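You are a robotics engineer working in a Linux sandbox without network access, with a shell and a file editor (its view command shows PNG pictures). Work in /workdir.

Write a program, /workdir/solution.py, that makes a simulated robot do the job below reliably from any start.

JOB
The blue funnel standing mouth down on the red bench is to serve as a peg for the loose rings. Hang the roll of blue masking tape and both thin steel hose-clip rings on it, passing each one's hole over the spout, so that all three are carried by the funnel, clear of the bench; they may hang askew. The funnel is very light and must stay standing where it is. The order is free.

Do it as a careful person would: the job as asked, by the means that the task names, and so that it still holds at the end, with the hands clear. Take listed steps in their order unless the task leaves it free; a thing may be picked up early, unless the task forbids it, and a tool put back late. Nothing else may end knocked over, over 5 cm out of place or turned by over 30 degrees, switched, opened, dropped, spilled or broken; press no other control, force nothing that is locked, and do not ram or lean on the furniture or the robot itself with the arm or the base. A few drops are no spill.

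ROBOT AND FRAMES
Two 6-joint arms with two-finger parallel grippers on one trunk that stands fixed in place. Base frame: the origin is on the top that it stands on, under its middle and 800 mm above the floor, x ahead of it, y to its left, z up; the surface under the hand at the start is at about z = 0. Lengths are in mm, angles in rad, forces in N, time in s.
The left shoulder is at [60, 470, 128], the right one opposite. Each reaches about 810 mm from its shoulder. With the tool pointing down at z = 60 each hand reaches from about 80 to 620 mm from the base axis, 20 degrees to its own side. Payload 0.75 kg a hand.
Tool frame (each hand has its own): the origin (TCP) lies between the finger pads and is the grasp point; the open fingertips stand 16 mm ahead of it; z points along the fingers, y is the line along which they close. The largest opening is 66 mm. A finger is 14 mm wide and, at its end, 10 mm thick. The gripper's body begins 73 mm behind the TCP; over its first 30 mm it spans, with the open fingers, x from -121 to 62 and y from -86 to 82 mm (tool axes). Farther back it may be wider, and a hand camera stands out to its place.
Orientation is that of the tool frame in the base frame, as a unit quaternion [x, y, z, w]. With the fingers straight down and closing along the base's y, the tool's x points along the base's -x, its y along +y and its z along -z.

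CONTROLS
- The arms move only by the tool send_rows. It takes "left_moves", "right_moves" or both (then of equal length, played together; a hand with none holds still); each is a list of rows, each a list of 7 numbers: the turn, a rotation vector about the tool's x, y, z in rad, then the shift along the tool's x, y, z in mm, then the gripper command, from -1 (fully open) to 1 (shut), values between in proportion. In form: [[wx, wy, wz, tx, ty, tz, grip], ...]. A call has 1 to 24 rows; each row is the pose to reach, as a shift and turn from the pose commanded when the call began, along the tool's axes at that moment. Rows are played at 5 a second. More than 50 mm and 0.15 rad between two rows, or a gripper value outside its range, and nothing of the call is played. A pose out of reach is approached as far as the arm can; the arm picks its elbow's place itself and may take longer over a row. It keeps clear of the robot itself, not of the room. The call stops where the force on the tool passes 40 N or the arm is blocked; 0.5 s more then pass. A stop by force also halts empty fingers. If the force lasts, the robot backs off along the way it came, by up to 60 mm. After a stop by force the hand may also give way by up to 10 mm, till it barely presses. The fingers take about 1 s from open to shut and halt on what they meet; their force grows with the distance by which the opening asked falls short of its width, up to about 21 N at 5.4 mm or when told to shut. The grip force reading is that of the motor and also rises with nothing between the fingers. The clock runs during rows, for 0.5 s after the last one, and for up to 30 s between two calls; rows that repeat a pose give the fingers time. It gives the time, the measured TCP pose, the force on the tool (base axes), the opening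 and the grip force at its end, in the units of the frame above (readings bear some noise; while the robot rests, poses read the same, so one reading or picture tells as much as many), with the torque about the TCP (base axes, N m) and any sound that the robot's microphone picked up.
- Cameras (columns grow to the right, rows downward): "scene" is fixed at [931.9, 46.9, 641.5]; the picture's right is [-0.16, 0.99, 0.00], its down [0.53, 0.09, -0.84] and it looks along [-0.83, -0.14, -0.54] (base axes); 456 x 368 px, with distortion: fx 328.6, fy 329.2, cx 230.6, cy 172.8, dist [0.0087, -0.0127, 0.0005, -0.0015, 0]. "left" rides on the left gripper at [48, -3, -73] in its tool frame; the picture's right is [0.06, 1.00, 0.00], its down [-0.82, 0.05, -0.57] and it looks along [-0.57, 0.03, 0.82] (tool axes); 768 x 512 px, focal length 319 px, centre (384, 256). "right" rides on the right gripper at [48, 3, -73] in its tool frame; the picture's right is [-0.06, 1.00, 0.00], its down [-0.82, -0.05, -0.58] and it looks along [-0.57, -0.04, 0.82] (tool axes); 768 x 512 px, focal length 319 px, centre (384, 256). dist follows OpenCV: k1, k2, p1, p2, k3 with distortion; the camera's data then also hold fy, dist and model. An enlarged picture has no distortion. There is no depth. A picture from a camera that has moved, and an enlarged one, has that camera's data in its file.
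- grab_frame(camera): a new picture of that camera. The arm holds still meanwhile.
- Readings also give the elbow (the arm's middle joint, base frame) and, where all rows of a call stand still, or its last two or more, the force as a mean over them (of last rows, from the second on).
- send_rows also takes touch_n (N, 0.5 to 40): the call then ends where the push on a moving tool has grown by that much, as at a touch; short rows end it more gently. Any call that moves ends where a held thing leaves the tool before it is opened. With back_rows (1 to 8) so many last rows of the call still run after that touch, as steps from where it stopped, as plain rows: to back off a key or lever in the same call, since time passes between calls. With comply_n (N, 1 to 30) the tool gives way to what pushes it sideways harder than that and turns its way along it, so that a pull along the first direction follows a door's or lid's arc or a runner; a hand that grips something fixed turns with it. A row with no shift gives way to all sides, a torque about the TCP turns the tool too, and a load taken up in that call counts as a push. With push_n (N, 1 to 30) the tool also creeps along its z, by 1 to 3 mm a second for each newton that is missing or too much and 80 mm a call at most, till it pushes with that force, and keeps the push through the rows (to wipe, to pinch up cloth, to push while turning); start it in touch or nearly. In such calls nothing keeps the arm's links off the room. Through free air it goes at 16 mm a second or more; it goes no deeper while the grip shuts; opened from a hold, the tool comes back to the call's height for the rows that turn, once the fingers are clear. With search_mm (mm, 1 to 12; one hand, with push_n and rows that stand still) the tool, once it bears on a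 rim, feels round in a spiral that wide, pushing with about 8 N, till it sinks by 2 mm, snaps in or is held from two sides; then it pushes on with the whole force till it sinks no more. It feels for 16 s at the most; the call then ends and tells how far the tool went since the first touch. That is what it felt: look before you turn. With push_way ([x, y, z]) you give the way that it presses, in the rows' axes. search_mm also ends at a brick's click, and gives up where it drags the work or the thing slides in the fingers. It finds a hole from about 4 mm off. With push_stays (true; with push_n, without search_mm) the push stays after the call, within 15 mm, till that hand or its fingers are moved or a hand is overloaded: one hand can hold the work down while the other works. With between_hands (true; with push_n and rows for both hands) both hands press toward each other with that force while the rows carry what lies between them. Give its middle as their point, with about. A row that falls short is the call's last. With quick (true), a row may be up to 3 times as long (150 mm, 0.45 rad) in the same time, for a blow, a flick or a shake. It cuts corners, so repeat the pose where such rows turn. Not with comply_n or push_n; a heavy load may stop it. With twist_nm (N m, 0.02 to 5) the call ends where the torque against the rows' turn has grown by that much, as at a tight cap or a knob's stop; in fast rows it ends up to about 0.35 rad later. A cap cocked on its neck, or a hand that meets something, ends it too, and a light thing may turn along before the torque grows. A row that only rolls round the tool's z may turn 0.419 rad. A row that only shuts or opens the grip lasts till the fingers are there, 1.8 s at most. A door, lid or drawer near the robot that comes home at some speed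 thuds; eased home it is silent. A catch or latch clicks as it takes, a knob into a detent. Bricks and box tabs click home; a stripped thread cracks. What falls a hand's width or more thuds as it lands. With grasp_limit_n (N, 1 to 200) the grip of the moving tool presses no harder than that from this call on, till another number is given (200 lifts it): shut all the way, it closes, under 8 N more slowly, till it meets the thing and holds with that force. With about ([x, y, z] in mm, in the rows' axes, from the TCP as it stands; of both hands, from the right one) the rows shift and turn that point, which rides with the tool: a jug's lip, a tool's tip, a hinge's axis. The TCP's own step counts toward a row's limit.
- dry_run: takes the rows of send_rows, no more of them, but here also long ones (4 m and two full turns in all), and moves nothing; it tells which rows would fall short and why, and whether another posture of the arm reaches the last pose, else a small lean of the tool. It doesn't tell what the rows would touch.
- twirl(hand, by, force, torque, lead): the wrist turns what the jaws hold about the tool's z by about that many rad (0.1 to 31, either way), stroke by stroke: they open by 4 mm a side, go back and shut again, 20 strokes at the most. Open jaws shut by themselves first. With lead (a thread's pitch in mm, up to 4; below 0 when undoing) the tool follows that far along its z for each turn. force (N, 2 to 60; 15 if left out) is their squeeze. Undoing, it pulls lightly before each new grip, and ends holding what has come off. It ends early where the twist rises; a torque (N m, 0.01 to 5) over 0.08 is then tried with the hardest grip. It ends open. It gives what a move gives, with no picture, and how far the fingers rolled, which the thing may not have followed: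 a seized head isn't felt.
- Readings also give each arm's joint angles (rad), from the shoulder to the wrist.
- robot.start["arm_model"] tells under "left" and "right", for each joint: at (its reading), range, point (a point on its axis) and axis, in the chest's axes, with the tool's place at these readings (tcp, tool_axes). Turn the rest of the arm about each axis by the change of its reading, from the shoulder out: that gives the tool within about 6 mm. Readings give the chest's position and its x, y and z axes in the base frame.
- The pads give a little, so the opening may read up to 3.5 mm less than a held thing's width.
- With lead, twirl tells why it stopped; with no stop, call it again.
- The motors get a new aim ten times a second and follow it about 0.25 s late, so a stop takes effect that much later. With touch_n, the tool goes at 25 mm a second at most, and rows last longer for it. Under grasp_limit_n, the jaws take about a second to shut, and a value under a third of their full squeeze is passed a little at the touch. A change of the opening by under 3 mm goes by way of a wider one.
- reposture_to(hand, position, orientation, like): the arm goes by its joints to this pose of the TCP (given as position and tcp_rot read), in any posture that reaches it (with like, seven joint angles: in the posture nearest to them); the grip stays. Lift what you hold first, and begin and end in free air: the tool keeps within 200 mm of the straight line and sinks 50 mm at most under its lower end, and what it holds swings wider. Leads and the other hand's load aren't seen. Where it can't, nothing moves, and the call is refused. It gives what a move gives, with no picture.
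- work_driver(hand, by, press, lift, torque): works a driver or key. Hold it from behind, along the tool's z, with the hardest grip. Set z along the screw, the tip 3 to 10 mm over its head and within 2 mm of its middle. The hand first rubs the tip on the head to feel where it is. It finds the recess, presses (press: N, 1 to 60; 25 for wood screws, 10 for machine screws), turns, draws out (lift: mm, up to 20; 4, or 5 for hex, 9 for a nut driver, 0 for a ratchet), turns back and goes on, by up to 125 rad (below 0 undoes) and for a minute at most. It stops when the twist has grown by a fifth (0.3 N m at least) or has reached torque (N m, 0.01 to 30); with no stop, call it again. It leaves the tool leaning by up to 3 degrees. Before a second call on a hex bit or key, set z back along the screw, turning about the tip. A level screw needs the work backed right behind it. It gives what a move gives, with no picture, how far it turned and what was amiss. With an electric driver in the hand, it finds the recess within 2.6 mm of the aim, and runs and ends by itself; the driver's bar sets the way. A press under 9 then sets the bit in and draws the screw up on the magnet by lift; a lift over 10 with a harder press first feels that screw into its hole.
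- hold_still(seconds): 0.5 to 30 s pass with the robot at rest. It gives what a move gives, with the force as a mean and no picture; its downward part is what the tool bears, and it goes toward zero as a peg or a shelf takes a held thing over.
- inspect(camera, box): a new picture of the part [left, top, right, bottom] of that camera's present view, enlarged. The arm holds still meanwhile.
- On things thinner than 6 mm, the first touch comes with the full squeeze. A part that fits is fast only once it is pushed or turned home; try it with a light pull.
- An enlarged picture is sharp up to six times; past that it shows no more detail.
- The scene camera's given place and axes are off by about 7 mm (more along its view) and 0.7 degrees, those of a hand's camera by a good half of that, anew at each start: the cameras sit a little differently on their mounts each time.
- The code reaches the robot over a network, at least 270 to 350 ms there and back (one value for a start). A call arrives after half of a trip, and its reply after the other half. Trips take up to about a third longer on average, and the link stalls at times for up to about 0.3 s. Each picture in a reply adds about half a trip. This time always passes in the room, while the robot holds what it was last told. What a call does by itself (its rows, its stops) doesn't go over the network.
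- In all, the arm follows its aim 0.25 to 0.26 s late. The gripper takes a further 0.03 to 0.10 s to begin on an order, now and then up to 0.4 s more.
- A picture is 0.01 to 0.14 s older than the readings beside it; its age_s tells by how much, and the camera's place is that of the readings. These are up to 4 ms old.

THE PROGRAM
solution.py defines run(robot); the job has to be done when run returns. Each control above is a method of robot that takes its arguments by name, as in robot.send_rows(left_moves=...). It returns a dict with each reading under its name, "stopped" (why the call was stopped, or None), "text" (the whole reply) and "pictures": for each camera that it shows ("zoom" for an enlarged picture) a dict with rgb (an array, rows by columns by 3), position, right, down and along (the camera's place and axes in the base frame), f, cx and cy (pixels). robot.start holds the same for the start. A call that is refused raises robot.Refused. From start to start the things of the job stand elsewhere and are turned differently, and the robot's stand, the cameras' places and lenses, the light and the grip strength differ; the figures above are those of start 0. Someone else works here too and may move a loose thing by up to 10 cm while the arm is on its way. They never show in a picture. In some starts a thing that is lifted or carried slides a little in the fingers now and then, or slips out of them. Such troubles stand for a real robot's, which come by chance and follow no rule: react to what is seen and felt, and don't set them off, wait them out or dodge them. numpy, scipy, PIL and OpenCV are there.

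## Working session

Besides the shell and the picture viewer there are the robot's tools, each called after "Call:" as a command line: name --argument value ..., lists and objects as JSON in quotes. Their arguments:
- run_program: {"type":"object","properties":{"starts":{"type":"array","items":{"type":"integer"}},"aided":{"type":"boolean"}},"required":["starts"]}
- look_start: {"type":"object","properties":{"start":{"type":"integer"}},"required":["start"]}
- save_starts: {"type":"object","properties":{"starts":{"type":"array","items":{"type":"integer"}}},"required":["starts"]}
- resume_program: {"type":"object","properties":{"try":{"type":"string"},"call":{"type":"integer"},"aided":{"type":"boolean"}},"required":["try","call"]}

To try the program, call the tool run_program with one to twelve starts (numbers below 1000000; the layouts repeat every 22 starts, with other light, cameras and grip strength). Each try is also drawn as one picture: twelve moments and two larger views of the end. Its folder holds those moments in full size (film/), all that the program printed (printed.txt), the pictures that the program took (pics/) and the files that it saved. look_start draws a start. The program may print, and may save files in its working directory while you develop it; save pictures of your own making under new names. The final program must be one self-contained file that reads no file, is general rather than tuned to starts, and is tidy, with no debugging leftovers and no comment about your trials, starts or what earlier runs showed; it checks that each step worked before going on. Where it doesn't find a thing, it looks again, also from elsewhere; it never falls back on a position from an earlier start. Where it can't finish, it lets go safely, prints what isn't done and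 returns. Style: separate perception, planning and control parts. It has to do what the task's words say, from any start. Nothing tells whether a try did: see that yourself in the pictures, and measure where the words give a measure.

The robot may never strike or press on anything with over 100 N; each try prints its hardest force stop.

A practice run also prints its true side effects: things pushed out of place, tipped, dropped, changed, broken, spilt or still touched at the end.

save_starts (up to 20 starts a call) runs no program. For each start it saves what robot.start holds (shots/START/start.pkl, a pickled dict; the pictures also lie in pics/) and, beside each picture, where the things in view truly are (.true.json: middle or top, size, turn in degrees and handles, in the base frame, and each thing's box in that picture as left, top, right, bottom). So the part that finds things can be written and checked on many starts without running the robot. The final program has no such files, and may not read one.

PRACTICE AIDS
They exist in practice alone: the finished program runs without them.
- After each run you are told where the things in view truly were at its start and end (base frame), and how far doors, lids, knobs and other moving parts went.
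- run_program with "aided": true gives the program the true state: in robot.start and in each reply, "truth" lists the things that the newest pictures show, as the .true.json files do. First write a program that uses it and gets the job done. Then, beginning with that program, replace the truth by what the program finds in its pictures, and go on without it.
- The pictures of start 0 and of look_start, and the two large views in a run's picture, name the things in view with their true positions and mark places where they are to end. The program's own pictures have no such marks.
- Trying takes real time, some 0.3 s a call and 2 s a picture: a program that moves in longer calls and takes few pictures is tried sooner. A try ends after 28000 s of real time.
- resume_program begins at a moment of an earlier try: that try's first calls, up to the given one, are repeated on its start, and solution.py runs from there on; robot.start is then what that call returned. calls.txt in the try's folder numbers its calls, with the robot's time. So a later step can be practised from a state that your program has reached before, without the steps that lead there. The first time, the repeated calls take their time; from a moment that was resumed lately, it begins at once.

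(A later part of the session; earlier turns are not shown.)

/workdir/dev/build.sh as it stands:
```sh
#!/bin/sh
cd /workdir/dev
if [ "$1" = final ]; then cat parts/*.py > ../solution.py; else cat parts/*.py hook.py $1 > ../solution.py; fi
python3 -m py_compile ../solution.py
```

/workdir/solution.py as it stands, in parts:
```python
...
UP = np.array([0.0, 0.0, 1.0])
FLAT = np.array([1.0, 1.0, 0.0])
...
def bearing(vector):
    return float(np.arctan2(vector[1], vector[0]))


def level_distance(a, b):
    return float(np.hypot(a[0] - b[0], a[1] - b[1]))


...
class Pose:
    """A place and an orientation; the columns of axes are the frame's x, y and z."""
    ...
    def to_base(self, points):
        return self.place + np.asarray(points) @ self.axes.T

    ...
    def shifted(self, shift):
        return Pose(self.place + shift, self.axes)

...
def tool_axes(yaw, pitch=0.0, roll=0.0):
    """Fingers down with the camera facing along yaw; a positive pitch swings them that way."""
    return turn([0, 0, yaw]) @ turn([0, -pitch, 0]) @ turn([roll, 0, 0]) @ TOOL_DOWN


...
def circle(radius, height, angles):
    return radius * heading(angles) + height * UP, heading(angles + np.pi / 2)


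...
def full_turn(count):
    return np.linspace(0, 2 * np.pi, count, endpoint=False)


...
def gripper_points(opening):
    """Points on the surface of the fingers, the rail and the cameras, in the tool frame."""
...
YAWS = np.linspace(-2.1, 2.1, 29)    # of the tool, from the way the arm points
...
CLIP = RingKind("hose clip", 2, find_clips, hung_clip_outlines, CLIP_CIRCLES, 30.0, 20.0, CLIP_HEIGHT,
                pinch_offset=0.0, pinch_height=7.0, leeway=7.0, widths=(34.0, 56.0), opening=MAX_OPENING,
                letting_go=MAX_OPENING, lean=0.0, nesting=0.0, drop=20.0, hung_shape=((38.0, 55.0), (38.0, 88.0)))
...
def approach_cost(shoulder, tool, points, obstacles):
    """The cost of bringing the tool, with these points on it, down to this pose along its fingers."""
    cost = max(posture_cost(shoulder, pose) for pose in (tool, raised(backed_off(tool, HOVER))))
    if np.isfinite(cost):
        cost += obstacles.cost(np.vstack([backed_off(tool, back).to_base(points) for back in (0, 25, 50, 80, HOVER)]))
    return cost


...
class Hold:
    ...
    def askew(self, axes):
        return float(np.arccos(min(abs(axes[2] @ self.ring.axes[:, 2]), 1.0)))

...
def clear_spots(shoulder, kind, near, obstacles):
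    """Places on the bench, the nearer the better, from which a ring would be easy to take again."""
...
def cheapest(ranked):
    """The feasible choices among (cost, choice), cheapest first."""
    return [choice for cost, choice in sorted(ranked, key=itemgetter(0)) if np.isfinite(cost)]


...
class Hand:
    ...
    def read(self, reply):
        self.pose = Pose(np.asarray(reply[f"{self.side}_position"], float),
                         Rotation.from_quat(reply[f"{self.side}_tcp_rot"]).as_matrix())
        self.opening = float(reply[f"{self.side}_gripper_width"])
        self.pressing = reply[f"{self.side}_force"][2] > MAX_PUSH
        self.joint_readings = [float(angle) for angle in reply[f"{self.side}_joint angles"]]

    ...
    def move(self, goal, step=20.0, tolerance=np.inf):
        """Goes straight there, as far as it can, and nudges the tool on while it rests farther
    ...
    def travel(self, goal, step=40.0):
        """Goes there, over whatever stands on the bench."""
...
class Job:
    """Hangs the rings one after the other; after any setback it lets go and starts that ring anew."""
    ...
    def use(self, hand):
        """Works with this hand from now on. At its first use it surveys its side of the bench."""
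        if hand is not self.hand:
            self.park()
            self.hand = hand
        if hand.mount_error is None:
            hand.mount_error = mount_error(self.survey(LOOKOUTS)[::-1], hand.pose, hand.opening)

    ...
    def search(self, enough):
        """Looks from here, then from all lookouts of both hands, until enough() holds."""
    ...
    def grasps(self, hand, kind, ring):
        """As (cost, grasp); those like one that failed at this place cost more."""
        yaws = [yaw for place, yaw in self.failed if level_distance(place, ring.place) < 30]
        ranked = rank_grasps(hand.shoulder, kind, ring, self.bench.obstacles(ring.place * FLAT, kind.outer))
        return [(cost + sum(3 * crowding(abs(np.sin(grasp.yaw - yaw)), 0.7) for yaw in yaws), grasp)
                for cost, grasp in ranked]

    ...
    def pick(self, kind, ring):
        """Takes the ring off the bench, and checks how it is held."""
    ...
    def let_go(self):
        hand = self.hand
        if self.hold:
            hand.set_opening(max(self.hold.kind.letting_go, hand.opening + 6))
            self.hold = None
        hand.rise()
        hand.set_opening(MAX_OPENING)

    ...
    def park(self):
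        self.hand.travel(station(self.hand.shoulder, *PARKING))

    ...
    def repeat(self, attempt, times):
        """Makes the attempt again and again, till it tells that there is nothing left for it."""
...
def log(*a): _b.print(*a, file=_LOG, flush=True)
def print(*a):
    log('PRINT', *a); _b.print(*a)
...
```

```bash
cd /workdir/dev; cat parts/40_control*; cat hook.py | head -120
```

```text
# =============================================================================
# Control
# =============================================================================

MAX_ROWS, MAX_CALL_TURN = 24, 2.0
MAX_ROW = np.array([45.0, 0.135])                         # distance and angle between two rows
MAX_LEAD = np.array([0.025, 0.08, 0.04, 0.03, 0.03, 0.03])   # of each joint's command over its reading
MAX_PUSH = 13.0                                           # upward force that friction can account for
MAX_SAG = 0.036                                           # of the whole arm, that friction can account for


class Setback(Exception):
    """A step did not work; the message says how."""


def friction_leads(shoulder, tool):
    """How far each joint's command must at least lead it, turning forward and turning back."""
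    load = level_distance(tool.place, shoulder) / 500
    return (np.array([0.0, 0.0, 0.008, 0.0, 0.002, 0.0]),
            np.array([0.0, -0.030 * load, -0.008, 0.0, -0.005, 0.0]))


class Hand:
    """One arm with its gripper and its camera."""

    def __init__(self, robot, side):
        self.robot, self.side = robot, side
        start = robot.start
        shoulder_on_chest = np.asarray(start["arm_model"][side]["point"][1])
        self.shoulder = start["chest position"] + shoulder_on_chest @ np.asarray(start["chest axes"])
        self.read(start)
        self.command, self.grip = self.pose, -1.0
        self.command_known = True    # no longer once the robot has changed it
        self.lens = View(start["pictures"][side])
        self.lens.camera = self.pose.inverse() @ self.lens.camera
        self.mount_error = None

    def read(self, reply):
        self.pose = Pose(np.asarray(reply[f"{self.side}_position"], float),
                         Rotation.from_quat(reply[f"{self.side}_tcp_rot"]).as_matrix())
        self.opening = float(reply[f"{self.side}_gripper_width"])
        self.pressing = reply[f"{self.side}_force"][2] > MAX_PUSH
        self.joint_readings = [float(angle) for angle in reply[f"{self.side}_joint angles"]]

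    def rows(self, commands):
        steps = [self.command.inverse() @ command for command in commands]
        return {f"{self.side}_moves": [[*map(float, rotvec_of(step.axes)), *map(float, step.place), self.grip]
                                       for step in steps]}

    def call(self, control, **arguments):
        try:
            return getattr(self.robot, control)(**arguments)
        except self.robot.Refused as refusal:
            raise Setback(f"{control} was refused: {refusal}") from refusal

    def send(self, commands):
        """Plays the commanded poses, in as many calls as it takes; tells whether all were in reach."""
        while commands:
            turned = [separation(self.command, command)[1] > MAX_CALL_TURN for command in commands[:MAX_ROWS]]
            count = (turned + [True]).index(True)
            reply = self.call("send_rows", **self.rows(commands[:count]))
            self.read(reply)
            self.command, commands = commands[count - 1], commands[count:]
            if reply["stopped"] or "out of reach" in reply["text"]:
                self.command, self.command_known = self.pose, False
                if reply["stopped"]:
                    raise Setback(reply["stopped"].split(";")[0])
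                return False
        return True

    def restate_command(self):
        """Commands the present pose outright, so that the command is known again. In free air only."""
        self.command_known, pose = True, self.pose
        try:
            self.read(self.robot.reposture_to(hand=self.side, position=pose.place.tolist(), like=self.joint_readings,
                                              orientation=Rotation.from_matrix(pose.axes).as_quat().tolist()))
            self.command = pose
        except self.robot.Refused:
            self.command_known = False

    def follow(self, path):
        """Takes the tool along the path; each joint's command leads by what its friction holds back."""
        joints = joints_of(self.shoulder, self.pose)
        lead = np.clip(wrap(joints_of(self.shoulder, self.command) - joints), -MAX_LEAD, MAX_LEAD)
        commands = [self.command]
        for pose in path + path[-1:]:
            goal = joints_of(self.shoulder, pose)
            way = np.where(np.abs(goal - joints) > 0.002, np.sign(goal - joints), 0)
            forward, back = friction_leads(self.shoulder, pose)
            lead = np.select([way > 0, way < 0], [np.maximum(lead, forward), np.minimum(lead, back)], lead)
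            joints = np.where(way != 0, goal, joints)
            last, command = commands[-1], frames_of(self.shoulder, goal + lead)[2]
            count = int(max(separation(last, command) / MAX_ROW)) + 1
            commands += [blend(last, command, row / count) for row in range(1, count + 1)]
        return self.send(commands[1:])

    def play(self):
        """How far from its goal friction alone may leave the tool."""
        return MAX_SAG * max(level_distance(self.pose.place, self.shoulder), 400.0)

    def move(self, goal, step=20.0, tolerance=np.inf):
        """Goes straight there, as far as it can, and nudges the tool on while it rests farther
        off than tolerance and presses on nothing."""
        for _ in range(3):
            in_reach = self.follow(straight(self.pose, goal, step))
            shortfall = separation(self.pose, goal)[0]
            if shortfall > max(tolerance, self.play()) and in_reach:
                raise Setback(f"something is in the {self.side} hand's way")
            if shortfall <= tolerance or self.pressing or not in_reach:
                break

    def travel(self, goal, step=40.0):
        """Goes there, over whatever stands on the bench."""
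        if not self.command_known:
            self.move(raised(self.pose), step=step)
            self.restate_command()
        in_reach = self.follow(route(self.shoulder, self.pose, goal, step))
        if not in_reach and separation(self.pose, goal)[0] > 2 * self.play():
            raise Setback(f"the {self.side} hand cannot get where it should")

    def come_down(self, goal, step, tolerance):
        """Reaches the goal from straight above, since the tool may sag on a way sideways."""
        self.travel(raised(goal, goal.place[2] + 25), step=20)
        self.move(goal, step, tolerance)

    def ease_off(self):
        """Takes the pressure off a tool that bears on something; friction keeps it where it is."""
        for _ in range(5):
            if self.pressing:
                self.send([self.command.shifted(2 * UP)] * 2)

    def rise(self):
        """Draws the fingers back along their own length, then lifts them to the travel height."""
        self.move(backed_off(self.pose, float(np.clip(170 - self.pose.place[2], 0, 90))), step=12)
        self.move(raised(self.pose))

    def reachable(self, way, ends):
        """For each of the end poses, whether the arm would get there after the poses of the way."""
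        short = re.search(r"fall short: rows? ([\d, ]+)", self.call("dry_run", **self.rows(way + ends))["text"])
        rows = [int(row) for row in re.findall(r"\d+", short[1])] if short else []
        return [row not in rows and min(rows, default=np.inf) > len(way) for row in len(way) + 1 + np.arange(len(ends))]

    def way_to(self, goal):
        """A few poses along the route there."""
        path = route(self.shoulder, self.pose, goal, 400.0)
        return [path[index] for index in np.linspace(0, len(path) - 1, 7).astype(int)[1:]]

    def room_at(self, goal, way, shifts):
        """The greatest of these shifts toward its own base with which the arm would reach the goal."""
        poses = [toward(self.shoulder, goal, shift) for shift in shifts]
        return max(shifts[self.reachable(way, poses)], default=-np.inf)

    def edge_in(self, goal):
        """Goes as near to a pose by the arm's own base as the robot allows. The elbow opens in the
        last stretch, so that its friction does not leave the tool short of the command."""
        for pose in (leaned(goal, 0.1).shifted(4 * UP), goal.shifted(UP)):
            shift = self.room_at(pose, [], np.arange(-22.0, 1.0))
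            if np.isfinite(shift):
                command = toward(self.shoulder, pose, shift - 0.5)
                self.send(straight(self.command, command, 10) + [command])

    def set_opening(self, opening):
        grip = float(np.clip(1 - 2 * opening / MAX_OPENING, -1, 1))
        if grip != self.grip:
            self.grip = grip
            self.send([self.command] * 3)

    def look(self, point=None, half_width=None):
        """A new picture: the whole view, or enlarged to hold half_width round a point."""
        if point is None:
            view = View(self.call("grab_frame", camera=self.side)["pictures"][self.side])
        else:
            box = self.lens.box_around(self.pose.to_local(point), half_width)
            view = View(self.call("inspect", camera=self.side, box=box)["pictures"]["zoom"])
        self.pose = view.camera @ self.lens.camera.inverse()
        if self.mount_error is not None:
            view.camera = view.camera.shifted(self.pose.axes @ self.mount_error)
        view.mask_fingers(self.pose, self.opening)
        return view


# ---------------- development hook (not part of the final program) ----------------
import pickle as _pickle, builtins as _b, traceback as _tb, time as _time
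np.set_printoptions(precision=1, suppress=True, linewidth=220)
_LOG = open('log.txt', 'a')
_S = dict(n=0, t=0.0, truth={}, data=[], hand=None)
def log(*a): _b.print(*a, file=_LOG, flush=True)
def print(*a):
    log('PRINT', *a); _b.print(*a)
def _truth(r):
    for n in ('funnel', 'masking tape', 'hose clip'):
        ts = [t for t in (r.get('truth') or []) if t['name'] == n]
        if ts:
            s = ' '.join('%s t%.0f' % (np.array(t['centre'], float), t.get('tilt', 0)) for t in ts)
            v = np.array([[*t['centre'], t.get('tilt', 0)] for t in ts], float); o = _S['truth'].get(n)
            if o is None or o.shape != v.shape or np.abs(o - v).max() > 1.5: log('      truth', n, s); _S['truth'][n] = v
class _Robot:
    def __init__(s, robot): s._r = robot; s.start = robot.start; s.Refused = robot.Refused; s.n = 0; _truth(robot.start)
    def __getattr__(s, name):
        f = getattr(s._r, name)
        def call(**kw):
            s.n += 1
            r = f(**kw)
            if name == 'send_rows':
                side = 'left' if 'left_moves' in kw else 'right'
                rows = kw[side + '_moves']
                log('  #%d rows %s n=%d d=%s t=%.1f p=%s w=%.1f F=%s %s' % (s.n, side[0], len(rows), np.array(rows[-1][3:6]), r['time'], np.array(r[side + '_position']), r[side + '_gripper_width'], np.array(r[side + '_force']).round(), r['stopped'] or ''))
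                if r['stopped'] or 'sound' in r['text'].lower() or 'short' in r['text']: log('    TEXT', [l[:260] for l in r['text'].split('\n') if not l.startswith(('left_', 'right_', 'chest', 'time', 'left joints', 'right joints', 'stops so', 'stopped'))])
            elif name == 'reposture_to': log('  #%d reposture' % s.n, np.array(kw['position']), np.array(r[kw['hand'] + '_position']), r['stopped'])
            elif name == 'dry_run':
                if 'fall short' in r['text']: log('  #%d dry' % s.n, r['text'][:130].replace('\n', ' '))
            _truth(r); _S['time'] = r.get('time', _S.get('time'))
            for k, c in (r.get('pictures') or {}).items(): _S['last'] = c
            return r
        return call
_look = Hand.look
def _look2(self, *a, **k):
    v = _look(self, *a, **k)
    v.index = len(_S['data']); _S['hand'] = self
    _S['data'].append(dict(cam=_S['last'], p=self.pose.place, R=self.pose.axes, w=self.opening, mount=self.mount_error, fits=[], call=self.robot.n))
    log('  #%d look %d %s' % (self.robot.n, v.index, 'zoom' if a else ''))
    return v
Hand.look = _look2
def _rel(p):
    return _S['hand'].pose.to_local(p) if _S['hand'] else p
_fit = fit_outlines
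def fit_outlines(view, fn, *a, **k):
    s = _fit(view, fn, *a, **k)
    if hasattr(view, 'index'): _S['data'][view.index]['fits'].append((fn.__name__, s.pose.place, s.pose.axes, s.support))
    return s
_fc = fit_circles
def fit_circles(view, circles, *a, **k):
    s = _fc(view, circles, *a, **k)
    if hasattr(view, 'index'): _S['data'][view.index]['fits'].append(('tape_circ' if circles[0][0] > 40 else 'clip_circ', s.pose.place, s.pose.axes, s.support))
    return s
def _say(tag, s):
    log('     fit %s s=%.2f at %s tilt %s | in tool %s %s' % (tag, s.support, s.place, np.degrees(s.axis[:2]), _rel(s.place), np.degrees((s.axis @ _S['hand'].pose.axes)[:2])))
def _finder(tag, f):
    def g(*a, **k):
        r = f(*a, **k)
        if isinstance(r, np.ndarray): log('     fit spout at', r, '| in tool', _rel(r))
        else:
            for s in (r if isinstance(r, list) else [r] if r else []): _say(tag, s)
        return r
    return g
for _k in (TAPE, CLIP): object.__setattr__(_k, 'find', _finder(_k.name[-4:], _k.find))
find_funnel, find_held, find_spout = _finder('funnel', find_funnel), _finder('held', find_held), _finder('spout', find_spout)
find_standing_clips = _finder("tilted", find_standing_clips)
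def _wrap(name):
    f = getattr(Job, name)
    def g(self, *a, **k):
        t = _time.process_time()
        log('>', name, *[getattr(x, 'name', None) or getattr(x, 'side', '') for x in a])
        r = f(self, *a, **k)
        log('<', name, ('yaw %.2f pitch %.2f off %d room %.0f' % (r.yaw, r.pitch, r.offset, r.room)) if isinstance(r, Grasp) else r if isinstance(r, int) else '', 'cpu %.1f' % (_time.process_time() - t))
        return r
    setattr(Job, name, g)
for _n in ('survey', 'choose_grasp', 'pick', 'carry_to_spout', 'close_in', 'let_go', 'put_down', 'inspect_funnel', 'hemmed_in', 'look_with_funnel'):
    if hasattr(Job, _n): _wrap(_n)
_follow = Hand.follow
def _follow2(self, path):
    r = _follow(self, path)
    log('     err', self.pose.place - path[-1].place, np.degrees(rotvec_of(self.pose.axes @ path[-1].axes.T)))
    return r
Hand.follow = _follow2
_cc = Grasp.can_close
def _cc2(self, tool, ring):
    off = self.aim(tool, ring).place - tool.place
    log('     can_close off %.1f %.1f %.1f' % (off @ heading(self.yaw), off @ tool.axes[:, 1], off[2]))
    return _cc(self, tool, ring)
Grasp.can_close = _cc2
_run = run
def run(robot):
    try: _run(_Robot(robot))
    except BaseException:
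        log(_tb.format_exc()); raise
    finally:
        for d in _S['data']:
            d['cam'] = dict(d['cam']); d['cam']['rgb'] = cv2.imencode('.png', d['cam']['rgb'])[1]
        log('END t', _S.get('time'), 'mount', _S['hand'] and _S['hand'].mount_error)
        _pickle.dump(_S['data'], open('data.pkl', 'wb'))
```

```bash
cd /workdir/dev; cat > x_stand.py <<'E'


def _exp(robot):
    global PITCHES
    job = Job(robot); bench = job.bench
    job.use(job.hand)
    job.search(lambda: bench.funnel is not None and len(bench.loose[CLIP]) >= 2)
    keep = PITCHES
    PITCHES = (-0.68, -0.55)
    ring = max(bench.loose[CLIP], key=lambda r: min(level_distance(r.place, h.shoulder) for h in job.hands))
    ring = min(bench.loose[CLIP], key=lambda r: min(c for h in job.hands for c, _ in job.grasps(h, CLIP, r)))
    job.pick(CLIP, ring)
    PITCHES = keep
    hand, hold = job.hand, job.hold
    near = job.taken_from.to_base(hold.middle) * FLAT
    obstacles = bench.obstacles(near, 30)
    rim = hold.ring.to_base(circle(24, 0.0, full_turn(24))[0])
    points, ranked = np.vstack([gripper_points(66), rim]), []
    for rank, spot in enumerate(clear_spots(hand.shoulder, CLIP, near, obstacles)):
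        for yaw, pitch in product(bearing(spot - hand.shoulder) + YAWS[::2], (0.7, 0.8, 0.9, 1.0)):
            axes = tool_axes(yaw, pitch)
            tool = Pose(spot - axes @ hold.middle * FLAT + (4 - min(points @ axes[2])) * UP, axes)
            ranked.append((0.3 * rank + 30 * (hold.askew(axes) - np.pi / 2) ** 2 + approach_cost(hand.shoulder, tool, points, obstacles), tool))
    rest = cheapest(ranked)[0]
    log('REST', rest.place, hold.askew(rest.axes))
    hand.travel(rest.shifted(60 * UP), step=30)
    hand.move(rest.shifted(15 * UP), step=15)
    hand.move(rest, step=5)
    job.let_go()
    job.repeat(partial(job.hang_next, CLIP), 8)
    job.park(); print(bench.hung.values())
_run = _exp
E
./build.sh x_stand.py; python3 -c "import ast;ast.parse(open('/workdir/solution.py').read())"
```

```text
(no output)
```

Call:
run_program --starts '[0,2,5]' --aided true

```text
start 0: the program ran to its end; ended at 254 s after 112 calls; force stops 0; side effects: none; picture: runs/036_start0/film.png
truly, at the start (base frame, mm): masking tape middle [270.0, 250.0, 13.0], turned -90.0 degrees; funnel middle [221.0, 102.0, 63.0], turned -78.0 degrees; hose clip middle [139.0, -53.0, 6.0], turned -114.0 degrees; hose clip middle [66.0, 296.0, 6.0], turned 86.0 degrees; C-clamp screw middle [278.0, -477.0, 13.0], turned to 0.0 degrees (shut 0.0, open 16920.0); tin of brake grease middle [515.0, -430.0, 15.0], turned -80.0 degrees; pink shop rag middle [404.0, -605.0, 14.0]; caliper guide pin middle [435.0, -329.0, 7.0], turned -99.0 degrees; measuring jug middle [605.0, -525.0, 73.0], turned -20.0 degrees; C-clamp foot middle [274.0, -371.0, 13.0], slid to 0.0 (shut 0.0, open 118.0); blue C-clamp middle [307.0, -318.0, 13.0], turned -88.0 degrees; lid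 middle [650.0, -385.0, 216.0], turned -82.0 degrees; black worn brake pad middle [195.0, -480.0, 5.0], turned -97.0 degrees; spray button middle [441.0, 523.0, 214.0], slid to -0.0 (shut 0.0, open 3.0); brake fluid bottle middle [650.0, -385.0, 112.0], turned -82.0 degrees; old dirty brake caliper right sleeve middle [285.0, 379.0, 35.0], slid to 0.0 (shut 0.0, open 58.0)
truly, at the end (base frame, mm): masking tape middle [270.0, 250.0, 13.0], turned -90.0 degrees; funnel middle [221.0, 102.0, 63.0], turned -78.0 degrees; hose clip middle [214.0, 121.0, 65.0], turned -151.0 degrees; hose clip middle [222.0, 104.0, 74.0], turned 23.0 degrees; C-clamp screw middle [278.0, -477.0, 13.0], turned to 0.0 degrees (shut 0.0, open 16920.0); tin of brake grease middle [515.0, -430.0, 15.0], turned -80.0 degrees; pink shop rag middle [404.0, -605.0, 14.0]; caliper guide pin middle [435.0, -329.0, 7.0], turned -99.0 degrees; measuring jug middle [605.0, -525.0, 73.0], turned -20.0 degrees; C-clamp foot middle [274.0, -371.0, 13.0], slid to 0.0 (shut 0.0, open 118.0); blue C-clamp middle [307.0, -318.0, 13.0], turned -88.0 degrees; old dirty brake caliper bleed screw middle [333.0, 402.0, 39.0], turned to 0.0 degrees (shut 0.0, open 90.0); lid middle [650.0, -385.0, 216.0], turned -82.0 degrees; old dirty brake caliper right sleeve middle [285.0, 379.0, 35.0], slid to 0.0 (shut 0.0, open 58.0); old dirty brake caliper piston middle [263.0, 429.0, 37.0], slid to 8.4 (shut 0.0, open 16.0); old dirty brake caliper left sleeve middle [292.0, 476.0, 35.0], slid to 0.0 (shut 0.0, open 58.0)
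truly, parts that move: C-clamp screw turns from 0 (shut) to 16920 (open) degrees: 0 at the start, 0 to 0 on the way, 0 at the end; C-clamp foot slides from 0 (shut) to 118 (open) mm: 0 at the start, 0 to 0 on the way, 0 at the end; spray button slides from 0 (shut) to 3 (open) mm: -0 at the start, -0 to -0 on the way, -0 at the end; old dirty brake caliper right sleeve slides from 0 (shut) to 58 (open) mm: 0 at the start, 0 to 0 on the way, 0 at the end; old dirty brake caliper piston slides from 0 (shut) to 16 (open) mm: 8.4 at the start, 8.4 to 8.4 on the way, 8.4 at the end; old dirty brake caliper bleed screw turns from 0 (shut) to 90 (open) degrees: 0 at the start, 0 to 0 on the way, 0 at the end; old dirty brake caliper left sleeve slides from 0 (shut) to 58 (open) mm: 0 at the start, 0 to 0 on the way, 0 at the end; vernier slider slides from 0 (shut) to 150 (open) mm: 30 at the start, 30 to 30 on the way, 30 at the end
dict_values([0, 2])

start 2: the program crashed; ended at 72 s after 32 calls; force stops 0; side effects: none; picture: runs/036_start2/film.png
truly, at the start (base frame, mm): masking tape middle [256.0, 247.0, 13.0], turned -71.0 degrees; funnel middle [200.0, 63.0, 63.0], turned -179.0 degrees; hose clip middle [137.0, -63.0, 6.0], turned 93.0 degrees; hose clip middle [41.0, 168.0, 6.0], turned 38.0 degrees; C-clamp screw middle [278.0, -477.0, 13.0], turned to 0.0 degrees (shut 0.0, open 16920.0); tin of brake grease middle [515.0, -430.0, 15.0], turned -80.0 degrees; old dirty brake caliper right sleeve middle [285.0, 379.0, 35.0], slid to 0.0 (shut 0.0, open 58.0); pink shop rag middle [404.0, -605.0, 14.0]; old dirty brake caliper bleed screw middle [333.0, 402.0, 39.0], turned to 0.0 degrees (shut 0.0, open 90.0); caliper guide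 pin middle [435.0, -329.0, 7.0], turned -99.0 degrees; old dirty brake caliper piston middle [263.0, 429.0, 37.0], slid to 8.4 (shut 0.0, open 16.0); C-clamp foot middle [274.0, -371.0, 13.0], slid to 0.0 (shut 0.0, open 118.0); measuring jug middle [605.0, -525.0, 73.0], turned -20.0 degrees; blue C-clamp middle [307.0, -318.0, 13.0], turned -88.0 degrees; old dirty brake caliper middle [264.0, 429.0, 36.0], turned -94.0 degrees; lid middle [650.0, -385.0, 216.0], turned -82.0 degrees
truly, at the end (base frame, mm): masking tape middle [256.0, 247.0, 13.0], turned -71.0 degrees; funnel middle [200.0, 63.0, 63.0], turned -179.0 degrees; hose clip middle [137.0, -63.0, 6.0], turned 93.0 degrees; hose clip middle [-46.0, 261.0, 6.0], turned -113.0 degrees; C-clamp screw middle [278.0, -477.0, 13.0], turned to 0.0 degrees (shut 0.0, open 16920.0); tin of brake grease middle [515.0, -430.0, 15.0], turned -80.0 degrees; pink shop rag middle [404.0, -605.0, 14.0]; caliper guide pin middle [435.0, -329.0, 7.0], turned -99.0 degrees; C-clamp foot middle [274.0, -371.0, 13.0], slid to 0.0 (shut 0.0, open 118.0); measuring jug middle [605.0, -525.0, 73.0], turned -20.0 degrees; blue C-clamp middle [307.0, -318.0, 13.0], turned -88.0 degrees; lid middle [650.0, -385.0, 216.0], turned -82.0 degrees; black worn brake pad middle [195.0, -480.0, 5.0], turned -97.0 degrees; brake fluid bottle middle [650.0, -385.0, 112.0], turned -82.0 degrees; rusty worn brake pad middle [200.0, -305.0, 5.0], turned -82.0 degrees; steel parts dish middle [530.0, -240.0, 21.0], turned -90.0 degrees
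truly, parts that move: C-clamp screw turns from 0 (shut) to 16920 (open) degrees: 0 at the start, 0 to 0 on the way, 0 at the end; old dirty brake caliper right sleeve slides from 0 (shut) to 58 (open) mm: 0 at the start, 0 to 0 on the way, 0 at the end; old dirty brake caliper bleed screw turns from 0 (shut) to 90 (open) degrees: 0 at the start, 0 to 0 on the way, 0 at the end; old dirty brake caliper piston slides from 0 (shut) to 16 (open) mm: 8.4 at the start, 8.4 to 8.4 on the way, 8.4 at the end; C-clamp foot slides from 0 (shut) to 118 (open) mm: 0 at the start, 0 to 0 on the way, 0 at the end; old dirty brake caliper left sleeve slides from 0 (shut) to 58 (open) mm: 0 at the start, 0 to 0 on the way, 0 at the end; old rusty brake caliper piston slides from 0 (shut) to 16 (open) mm: 8.4 at the start, 8.4 to 8.4 on the way, 8.4 at the end; old rusty brake caliper left sleeve slides from 0 (shut) to 58 (open) mm: 0 at the start, 0 to 0 on the way, 0 at the end
Traceback (most recent call last):
  File "solution.py", line 1871, in run
    try: _run(_Robot(robot))
         ~~~~^^^^^^^^^^^^^^^
  File "solution.py", line 1904, in _exp
    hand.travel(rest.shifted(60 * UP), step=30)
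    ~~~~~~~~~~~^^^^^^^^^^^^^^^^^^^^^^^^^^^^^^^^
  File "solution.py", line 1241, in travel
    in_reach = self.follow(route(self.shoulder, self.pose, goal, step))
  File "solution.py", line 1859, in _follow2
    r = _follow(self, path)
  File "solution.py", line 1219, in follow
    return self.send(commands[1:])
           ~~~~~~~~~^^^^^^^^^^^^^^
  File "solution.py", line 1191, in send
    raise Setback(reply["stopped"].split(";")[0])
<run_path>.Setback: stopped in row 11 (left hand): the held thing left the tool

start 5: the program ran to its end; ended at 454 s after 172 calls; force stops 0; side effects: none; picture: runs/036_start5/film.png
truly, at the start (base frame, mm): masking tape middle [270.0, 250.0, 13.0], turned -90.0 degrees; funnel middle [223.0, 82.0, 63.0], turned -30.0 degrees; hose clip middle [119.0, -126.0, 6.0], turned -137.0 degrees; hose clip middle [86.0, 186.0, 6.0], turned -95.0 degrees; spray button middle [441.0, 523.0, 214.0], slid to -0.0 (shut 0.0, open 3.0); C-clamp screw middle [278.0, -477.0, 13.0], turned to 0.0 degrees (shut 0.0, open 16920.0); tin of brake grease middle [515.0, -430.0, 15.0], turned -80.0 degrees; old dirty brake caliper bleed screw middle [333.0, 402.0, 39.0], turned to 0.0 degrees (shut 0.0, open 90.0); pink shop rag middle [404.0, -605.0, 14.0]; caliper guide pin middle [435.0, -329.0, 7.0], turned -99.0 degrees; brake cleaner can middle [441.0, 523.0, 103.0], turned -160.0 degrees; C-clamp foot middle [274.0, -371.0, 13.0], slid to 0.0 (shut 0.0, open 118.0); measuring jug middle [605.0, -525.0, 73.0], turned -20.0 degrees; blue C-clamp middle [307.0, -318.0, 13.0], turned -88.0 degrees; clean new outer brake pad middle [442.0, 407.0, 41.0], turned -110.0 degrees; old dirty brake caliper left sleeve middle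 [292.0, 476.0, 35.0], slid to 0.0 (shut 0.0, open 58.0)
truly, at the end (base frame, mm): masking tape middle [270.0, 250.0, 13.0], turned -90.0 degrees; funnel middle [223.0, 85.0, 63.0], turned -30.0 degrees; hose clip middle [223.0, 95.0, 66.0], turned 125.0 degrees; hose clip middle [71.0, 212.0, 19.0], turned 137.0 degrees; brake cleaner can middle [441.0, 523.0, 103.0], turned -160.0 degrees; old dirty brake caliper middle [264.0, 429.0, 36.0], turned -94.0 degrees; clean new outer brake pad middle [442.0, 407.0, 41.0], turned -110.0 degrees; C-clamp foot middle [274.0, -371.0, 13.0], slid to 0.0 (shut 0.0, open 118.0); blue C-clamp middle [307.0, -318.0, 13.0], turned -88.0 degrees; C-clamp screw middle [278.0, -477.0, 13.0], turned to 0.0 degrees (shut 0.0, open 16920.0); clean new inner brake pad middle [486.0, 391.0, 41.0], turned -110.0 degrees; caliper guide pin middle [435.0, -329.0, 7.0], turned -99.0 degrees; red charger clamp middle [643.0, 352.0, 235.0], turned 25.0 degrees; grey-brown brake caliper middle [504.0, 384.0, 36.0], turned -110.0 degrees; red clamp lever middle [640.0, 351.0, 208.0], turned to 5.7 degrees (shut 0.0, open 24.0); lid middle [650.0, -385.0, 216.0], turned -82.0 degrees
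truly, parts that move: spray button slides from 0 (shut) to 3 (open) mm: -0 at the start, -0 to -0 on the way, -0 at the end; C-clamp screw turns from 0 (shut) to 16920 (open) degrees: 0 at the start, 0 to 0 on the way, 0 at the end; old dirty brake caliper bleed screw turns from 0 (shut) to 90 (open) degrees: 0 at the start, 0 to 0 on the way, 0 at the end; C-clamp foot slides from 0 (shut) to 118 (open) mm: 0 at the start, 0 to 0 on the way, 0 at the end; old dirty brake caliper left sleeve slides from 0 (shut) to 58 (open) mm: 0 at the start, 0 to 0 on the way, 0 at the end; old dirty brake caliper piston slides from 0 (shut) to 16 (open) mm: 8.4 at the start, 8.4 to 8.4 on the way, 8.4 at the end; old dirty brake caliper right sleeve slides from 0 (shut) to 58 (open) mm: 0 at the start, 0 to 0 on the way, 0 at the end; vernier slider slides from 0 (shut) to 150 (open) mm: 30 at the start, 30 to 30 on the way, 30 at the end
Trying again: the hose clip is not where it was.
dict_values([0, 2])
```

```bash
cd /workdir; for s in 0 5; do echo == $s; grep -nE "truth|PRINT|REST|^> |tilted|choose_grasp yaw" runs/036_start$s/log.txt | cut -c1-140 | awk '!/truth/ || (NR%2==0)' | sed -n 1,200p | grep -vE "choose_grasp hose|let_go" | tail -75; done
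```

```text
== 0
2:      truth masking tape [270. 250.  13.] t0
4:> survey 
39:> pick hose clip 
41:< choose_grasp yaw -1.19 pitch -0.55 off -5 room 16 cpu 0.2
48:< choose_grasp yaw -1.36 pitch -0.55 off -5 room 16 cpu 0.2
69:      truth hose clip [139. -53.   6.] t0 [ 70. 280.  36.] t1
74:REST [ 37.9 214.7  39.5] 1.3791782741935215
76:      truth hose clip [139. -53.   6.] t0 [ 36. 257. 189.] t58
81:      truth hose clip [139. -53.   6.] t0 [ 31. 220.  47.] t78
94:> pick hose clip 
96:< choose_grasp yaw -0.67 pitch 0.18 off 0 room 16 cpu 0.5
104:< choose_grasp yaw -0.67 pitch 0.18 off 0 room 16 cpu 0.3
129:> carry_to_spout
132:      truth hose clip [218.  76. 184.] t2 [  0. 207.   6.] t0
138:> close_in  
140:      truth hose clip [228.  81. 175.] t3 [  0. 207.   6.] t0
149:      truth hose clip [214. 114. 160.] t3 [  0. 207.   6.] t0
155:      truth hose clip [217. 115. 136.] t3 [  0. 207.   6.] t0
165:      truth hose clip [216. 115.  78.] t3 [  0. 207.   6.] t0
169:      truth hose clip [213. 122.  66.] t23 [  0. 207.   6.] t0
175:> inspect_funnel hose clip
186:> survey  
205:> pick hose clip 
207:< choose_grasp yaw -0.47 pitch -0.30 off 0 room 16 cpu 0.5
214:< choose_grasp yaw -0.49 pitch -0.42 off 0 room 16 cpu 0.5
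234:      truth hose clip [213. 122.  66.] t23 [ 17. 203.  36.] t0
239:> carry_to_spout
241:      truth hose clip [213. 122.  66.] t23 [219.  98. 188.] t3
247:> close_in  
249:      truth hose clip [213. 122.  66.] t23 [222. 105. 172.] t3
258:      truth hose clip [213. 122.  66.] t23 [223. 108. 164.] t3
265:      truth hose clip [213. 122.  66.] t23 [221. 107. 116.] t3
281:> inspect_funnel hose clip
289:PRINT dict_values([0, 2])
== 5
2:      truth masking tape [270. 250.  13.] t0
4:> survey 
41:> pick hose clip 
43:< choose_grasp yaw 0.62 pitch -0.55 off -2 room 16 cpu 0.1
51:< choose_grasp yaw 0.65 pitch -0.55 off -1 room 16 cpu 0.1
71:      truth hose clip [ 119. -126.    6.] t0 [ 82. 186.   7.] t2
78:REST [ 70.2 216.   43.4] 1.349918593744466
82:      truth hose clip [ 119. -126.    6.] t0 [ 69. 208. 185.] t78
87:      truth hose clip [ 119. -126.    6.] t0 [ 70. 206.  41.] t77
100:> pick hose clip 
104:> survey 
132:< choose_grasp yaw 2.88 pitch -0.15 off 0 room 16 cpu 0.5
140:< choose_grasp yaw 2.94 pitch -0.15 off 0 room 16 cpu 0.5
159:      truth hose clip [ 116. -132.    6.] t0 [ 71. 212.  19.] t91
166:> carry_to_spout
170:      truth hose clip [189.  94. 193.] t23 [ 71. 212.  19.] t91
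178:> close_in  
183:      truth hose clip [230. 120. 154.] t26 [ 71. 212.  19.] t91
192:      truth hose clip [218.  90. 171.] t25 [ 71. 212.  19.] t91
199:      truth hose clip [223.  88. 114.] t26 [ 71. 212.  19.] t91
208:      truth funnel [223.  85.  63.] t0
219:> inspect_funnel hose clip
225:> pick hose clip 
227:< choose_grasp yaw 2.85 pitch 0.00 off 0 room 16 cpu 0.6
233:PRINT Trying again: the hose clip is not where it was.
241:> survey  
289:> survey  
370:> inspect_funnel hose clip
393:PRINT dict_values([0, 2])
```

```bash
cd /workdir; sed -n '219,393p' runs/036_start5/log.txt | grep -vE "^ +err|rows" | cut -c1-130
```

```text
> inspect_funnel hose clip
  #91 look 31 zoom
     fit spout at [198.9 103.7 135.4] | in tool [-16.4   6.1  77.6]
< inspect_funnel True cpu 1.7
> pick hose clip 
> choose_grasp hose clip 
< choose_grasp yaw 2.85 pitch 0.00 off 0 room 16 cpu 0.6
  #95 look 32 
  #96 look 33 zoom
PRINT Trying again: the hose clip is not where it was.
> let_go
< let_go  cpu 0.0
  #99 look 34 
> survey  
  #101 look 35 
     fit spout at [198.3 133.  113.4] | in tool [-92.7  56.6 143.8]
     fit tape s=0.84 at [245.7 284.2  19.6] tilt [ 0.3 -7.2] | in tool [-223.1   58.9  273.9] [-7.5 -2.5]
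     fit clip s=0.36 at [198.2 172.4  11.1] tilt [ 5.3 -3.4] | in tool [-103.6   69.   252.1] [-12.5  -6.1]
  #103 look 36 
     fit spout at [195.6 162.3 104.5] | in tool [-89.7 286.4 152.9]
  #105 look 37 
     fit spout at [194.  176.3 105.2] | in tool [-375.4   13.1  130.4]
  #107 look 38 
  #109 look 39 
  #111 look 40 
  #113 look 41 
     fit funnel s=0.71 at [197.8 116.   14.8] tilt [-0.7 -3.2] | in tool [-73.  286.3 287.3] [-2.5 -2.2]
     fit clip s=0.39 at [186.4 167.4  22.2] tilt [3.8 6. ] | in tool [-104.6  328.8  282.4] [-12.3   0.5]
  #115 look 42 
  #117 look 43 
  #119 look 44 
  #121 look 45 
  #123 look 46 
     fit funnel s=0.69 at [169.9 128.3   2.6] tilt [ 3.3 -2.9] | in tool [-333.5  -39.   243.6] [ 7.1 -5. ]
< survey  cpu 19.3
> survey  
  #126 look 47 
     fit clip s=0.33 at [314.  -91.3  -1.3] tilt [-1.5  2. ] | in tool [-64.2  58.3 250.9] [-11.2  -0. ]
     fit clip s=0.43 at [409.7  91.7   9.7] tilt [ 4.3 -0.9] | in tool [ 71.9 208.2 208.2] [-15.7   4.5]
  #127 look 48 zoom
  #128 look 49 zoom
  #130 look 50 
     fit funnel s=0.92 at [218.6  96.4  -1.9] tilt [-0.7 -0.9] | in tool [-46.4 -30.9 268.9] [ 6.1 -1. ]
     fit tape s=0.83 at [277.9 254.3   1.7] tilt [-1.1 -1.6] | in tool [-55.2 137.6 264.5] [ 6.3 -1.9]
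     fit clip s=0.51 at [229.1  97.1  23.8] tilt [-1.1 -6.8] | in tool [-53.7 -27.  242.3] [ 4.7 -6.8]
     fit clip s=0.33 at [257.   93.   -7.4] tilt [11.6  1.5] | in tool [-84.5 -22.6 270.5] [-5.   4.9]
  #132 look 51 
     fit funnel s=0.76 at [217.7  94.6  -0.4] tilt [-1.1 -0.7] | in tool [-126.5   66.8  261.5] [ 4.9 -0.5]
     fit tape s=1.00 at [276.8 251.8   2.5] tilt [-0.9 -1. ] | in tool [ 13.  159.7 272.9] [ 4.6 -0.4]
     fit clip s=0.48 at [243.7  78.3   7.1] tilt [-7.3  1.5] | in tool [-147.4   88.5  252.2] [ 8.4 -6.1]
     fit clip s=0.32 at [ 314.7 -107.    -5. ] tilt [3.  3.6] | in tool [-344.3  115.9  246. ] [8.2 4.4]
  #133 look 52 zoom
  #135 look 53 
     fit funnel s=0.75 at [214.7  92.6  -2.1] tilt [-0.5 -0.5] | in tool [-262.4  109.1  121.4] [27.  -0.5]
     fit clip s=0.47 at [240.4  73.1  21.2] tilt [1.5 7.2] | in tool [-270.9  132.3   90.4] [33.3  2.4]
     fit clip s=0.47 at [234.7  70.4  28.5] tilt [ 3.5 12.3] | in tool [-269.1  126.3   83. ] [37.1  5. ]
  #137 look 54 
     fit funnel s=0.62 at [210.7  94.8  -3.9] tilt [ 0.1 -0.9] | in tool [-261.8 -111.6  126.9] [26.6 -0.9]
     fit tape s=1.00 at [269.1 253.3   0.9] tilt [ 0.4 -0. ] | in tool [-181.3   32.2  163.9] [27.  -0.1]
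  #139 look 55 
  #141 look 56 
     fit clip s=0.32 at [557.2 -53.1   4. ] tilt [-4.  -0.6] | in tool [-259.9   23.   323.3] [-3.4 -2.8]
  #142 look 57 zoom
  #144 look 58 
     fit clip s=0.40 at [569.5 561.5  10. ] tilt [ 4.  -2.4] | in tool [-63.5 263.5 298.4] [-4.7 -1.3]
     fit clip s=0.40 at [533.5 197.   -8.8] tilt [ 1.2 -0.3] | in tool [-156.   -90.6  320. ] [-1.4 -0.3]
     fit clip s=0.30 at [535.9 547.1  -1.5] tilt [-0.4 -6.4] | in tool [-37.  238.5 310.1] [-2.1 -6.5]
     fit clip s=0.36 at [526.2 234.1   0.1] tilt [-4.5 -0.9] | in tool [-136.4  -58.4  310.8] [ 3.7 -2.8]
     fit clip s=0.38 at [653.7 591.2 -17.8] tilt [ 0.  -2.9] | in tool [-132.   320.8  326.1] [-1.2 -3.1]
  #145 look 59 zoom
  #146 look 60 zoom
  #147 look 61 zoom
  #148 look 62 zoom
  #149 look 63 zoom
  #151 look 64 
     fit clip s=0.40 at [418.3 527.6  10.4] tilt [ 5.7 -5.4] | in tool [-118.   -50.   282.5] [ 7.5 -7.4]
     fit clip s=0.40 at [586.  574.2  -7.5] tilt [ 6.2 -4.8] | in tool [-292.2  -55.7  265.8] [ 6.7 -6.9]
     fit clip s=0.30 at [588.9 517.5  17.3] tilt [-5.6 -7.4] | in tool [-273.3 -110.9  244.8] [18.5 -5.9]
  #152 look 65 zoom
  #153 look 66 zoom
  #154 look 67 zoom
  #156 look 68 
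     fit tape s=1.00 at [266.7 255.8   1.4] tilt [0.2 0.1] | in tool [-180.9  -44.9  225.3] [22.5  1. ]
     fit clip s=0.37 at [517.5 503.1  -7.1] tilt [5.9 2.7] | in tool [-102.8  295.3  273.1] [21.9  7.2]
  #157 look 69 zoom
  #159 look 70 
     fit funnel s=0.84 at [213.4  94.5  -1.2] tilt [-0.5 -0.3] | in tool [-236.2  -76.1  182.8] [22.2 -0.1]
     fit tape s=0.87 at [272.3 251.7   1.4] tilt [-0.2 -0.3] | in tool [-183.8   82.1  203.3] [22.   0.1]
     fit clip s=0.49 at [232.6  78.3  16.7] tilt [-3.5 -1.6] | in tool [-252.5  -76.   156.6] [23.6 -3. ]
  #161 look 71 
     fit tape s=1.00 at [279.9 247.7   4.9] tilt [-1.2 -0.8] | in tool [-24.  277.3 278.2] [ 5.2 -0.5]
< survey  cpu 42.6
> inspect_funnel hose clip
  #163 look 72 zoom
     fit spout at [217.1  93.4 126.7] | in tool [-16.   -1.2  88.6]
  #165 look 73 zoom
     fit spout at [216.8  93.2 128.2] | in tool [-12.4   2.   84.2]
  #168 look 74 zoom
     fit spout at [216.6  93.9 124. ] | in tool [-19.   -0.6  90.2]
  #171 look 75 zoom
     fit spout at [200. 109. 129.] | in tool [-28.4  21.8  87. ]
< inspect_funnel True cpu 7.6
PRINT dict_values([0, 2])
```

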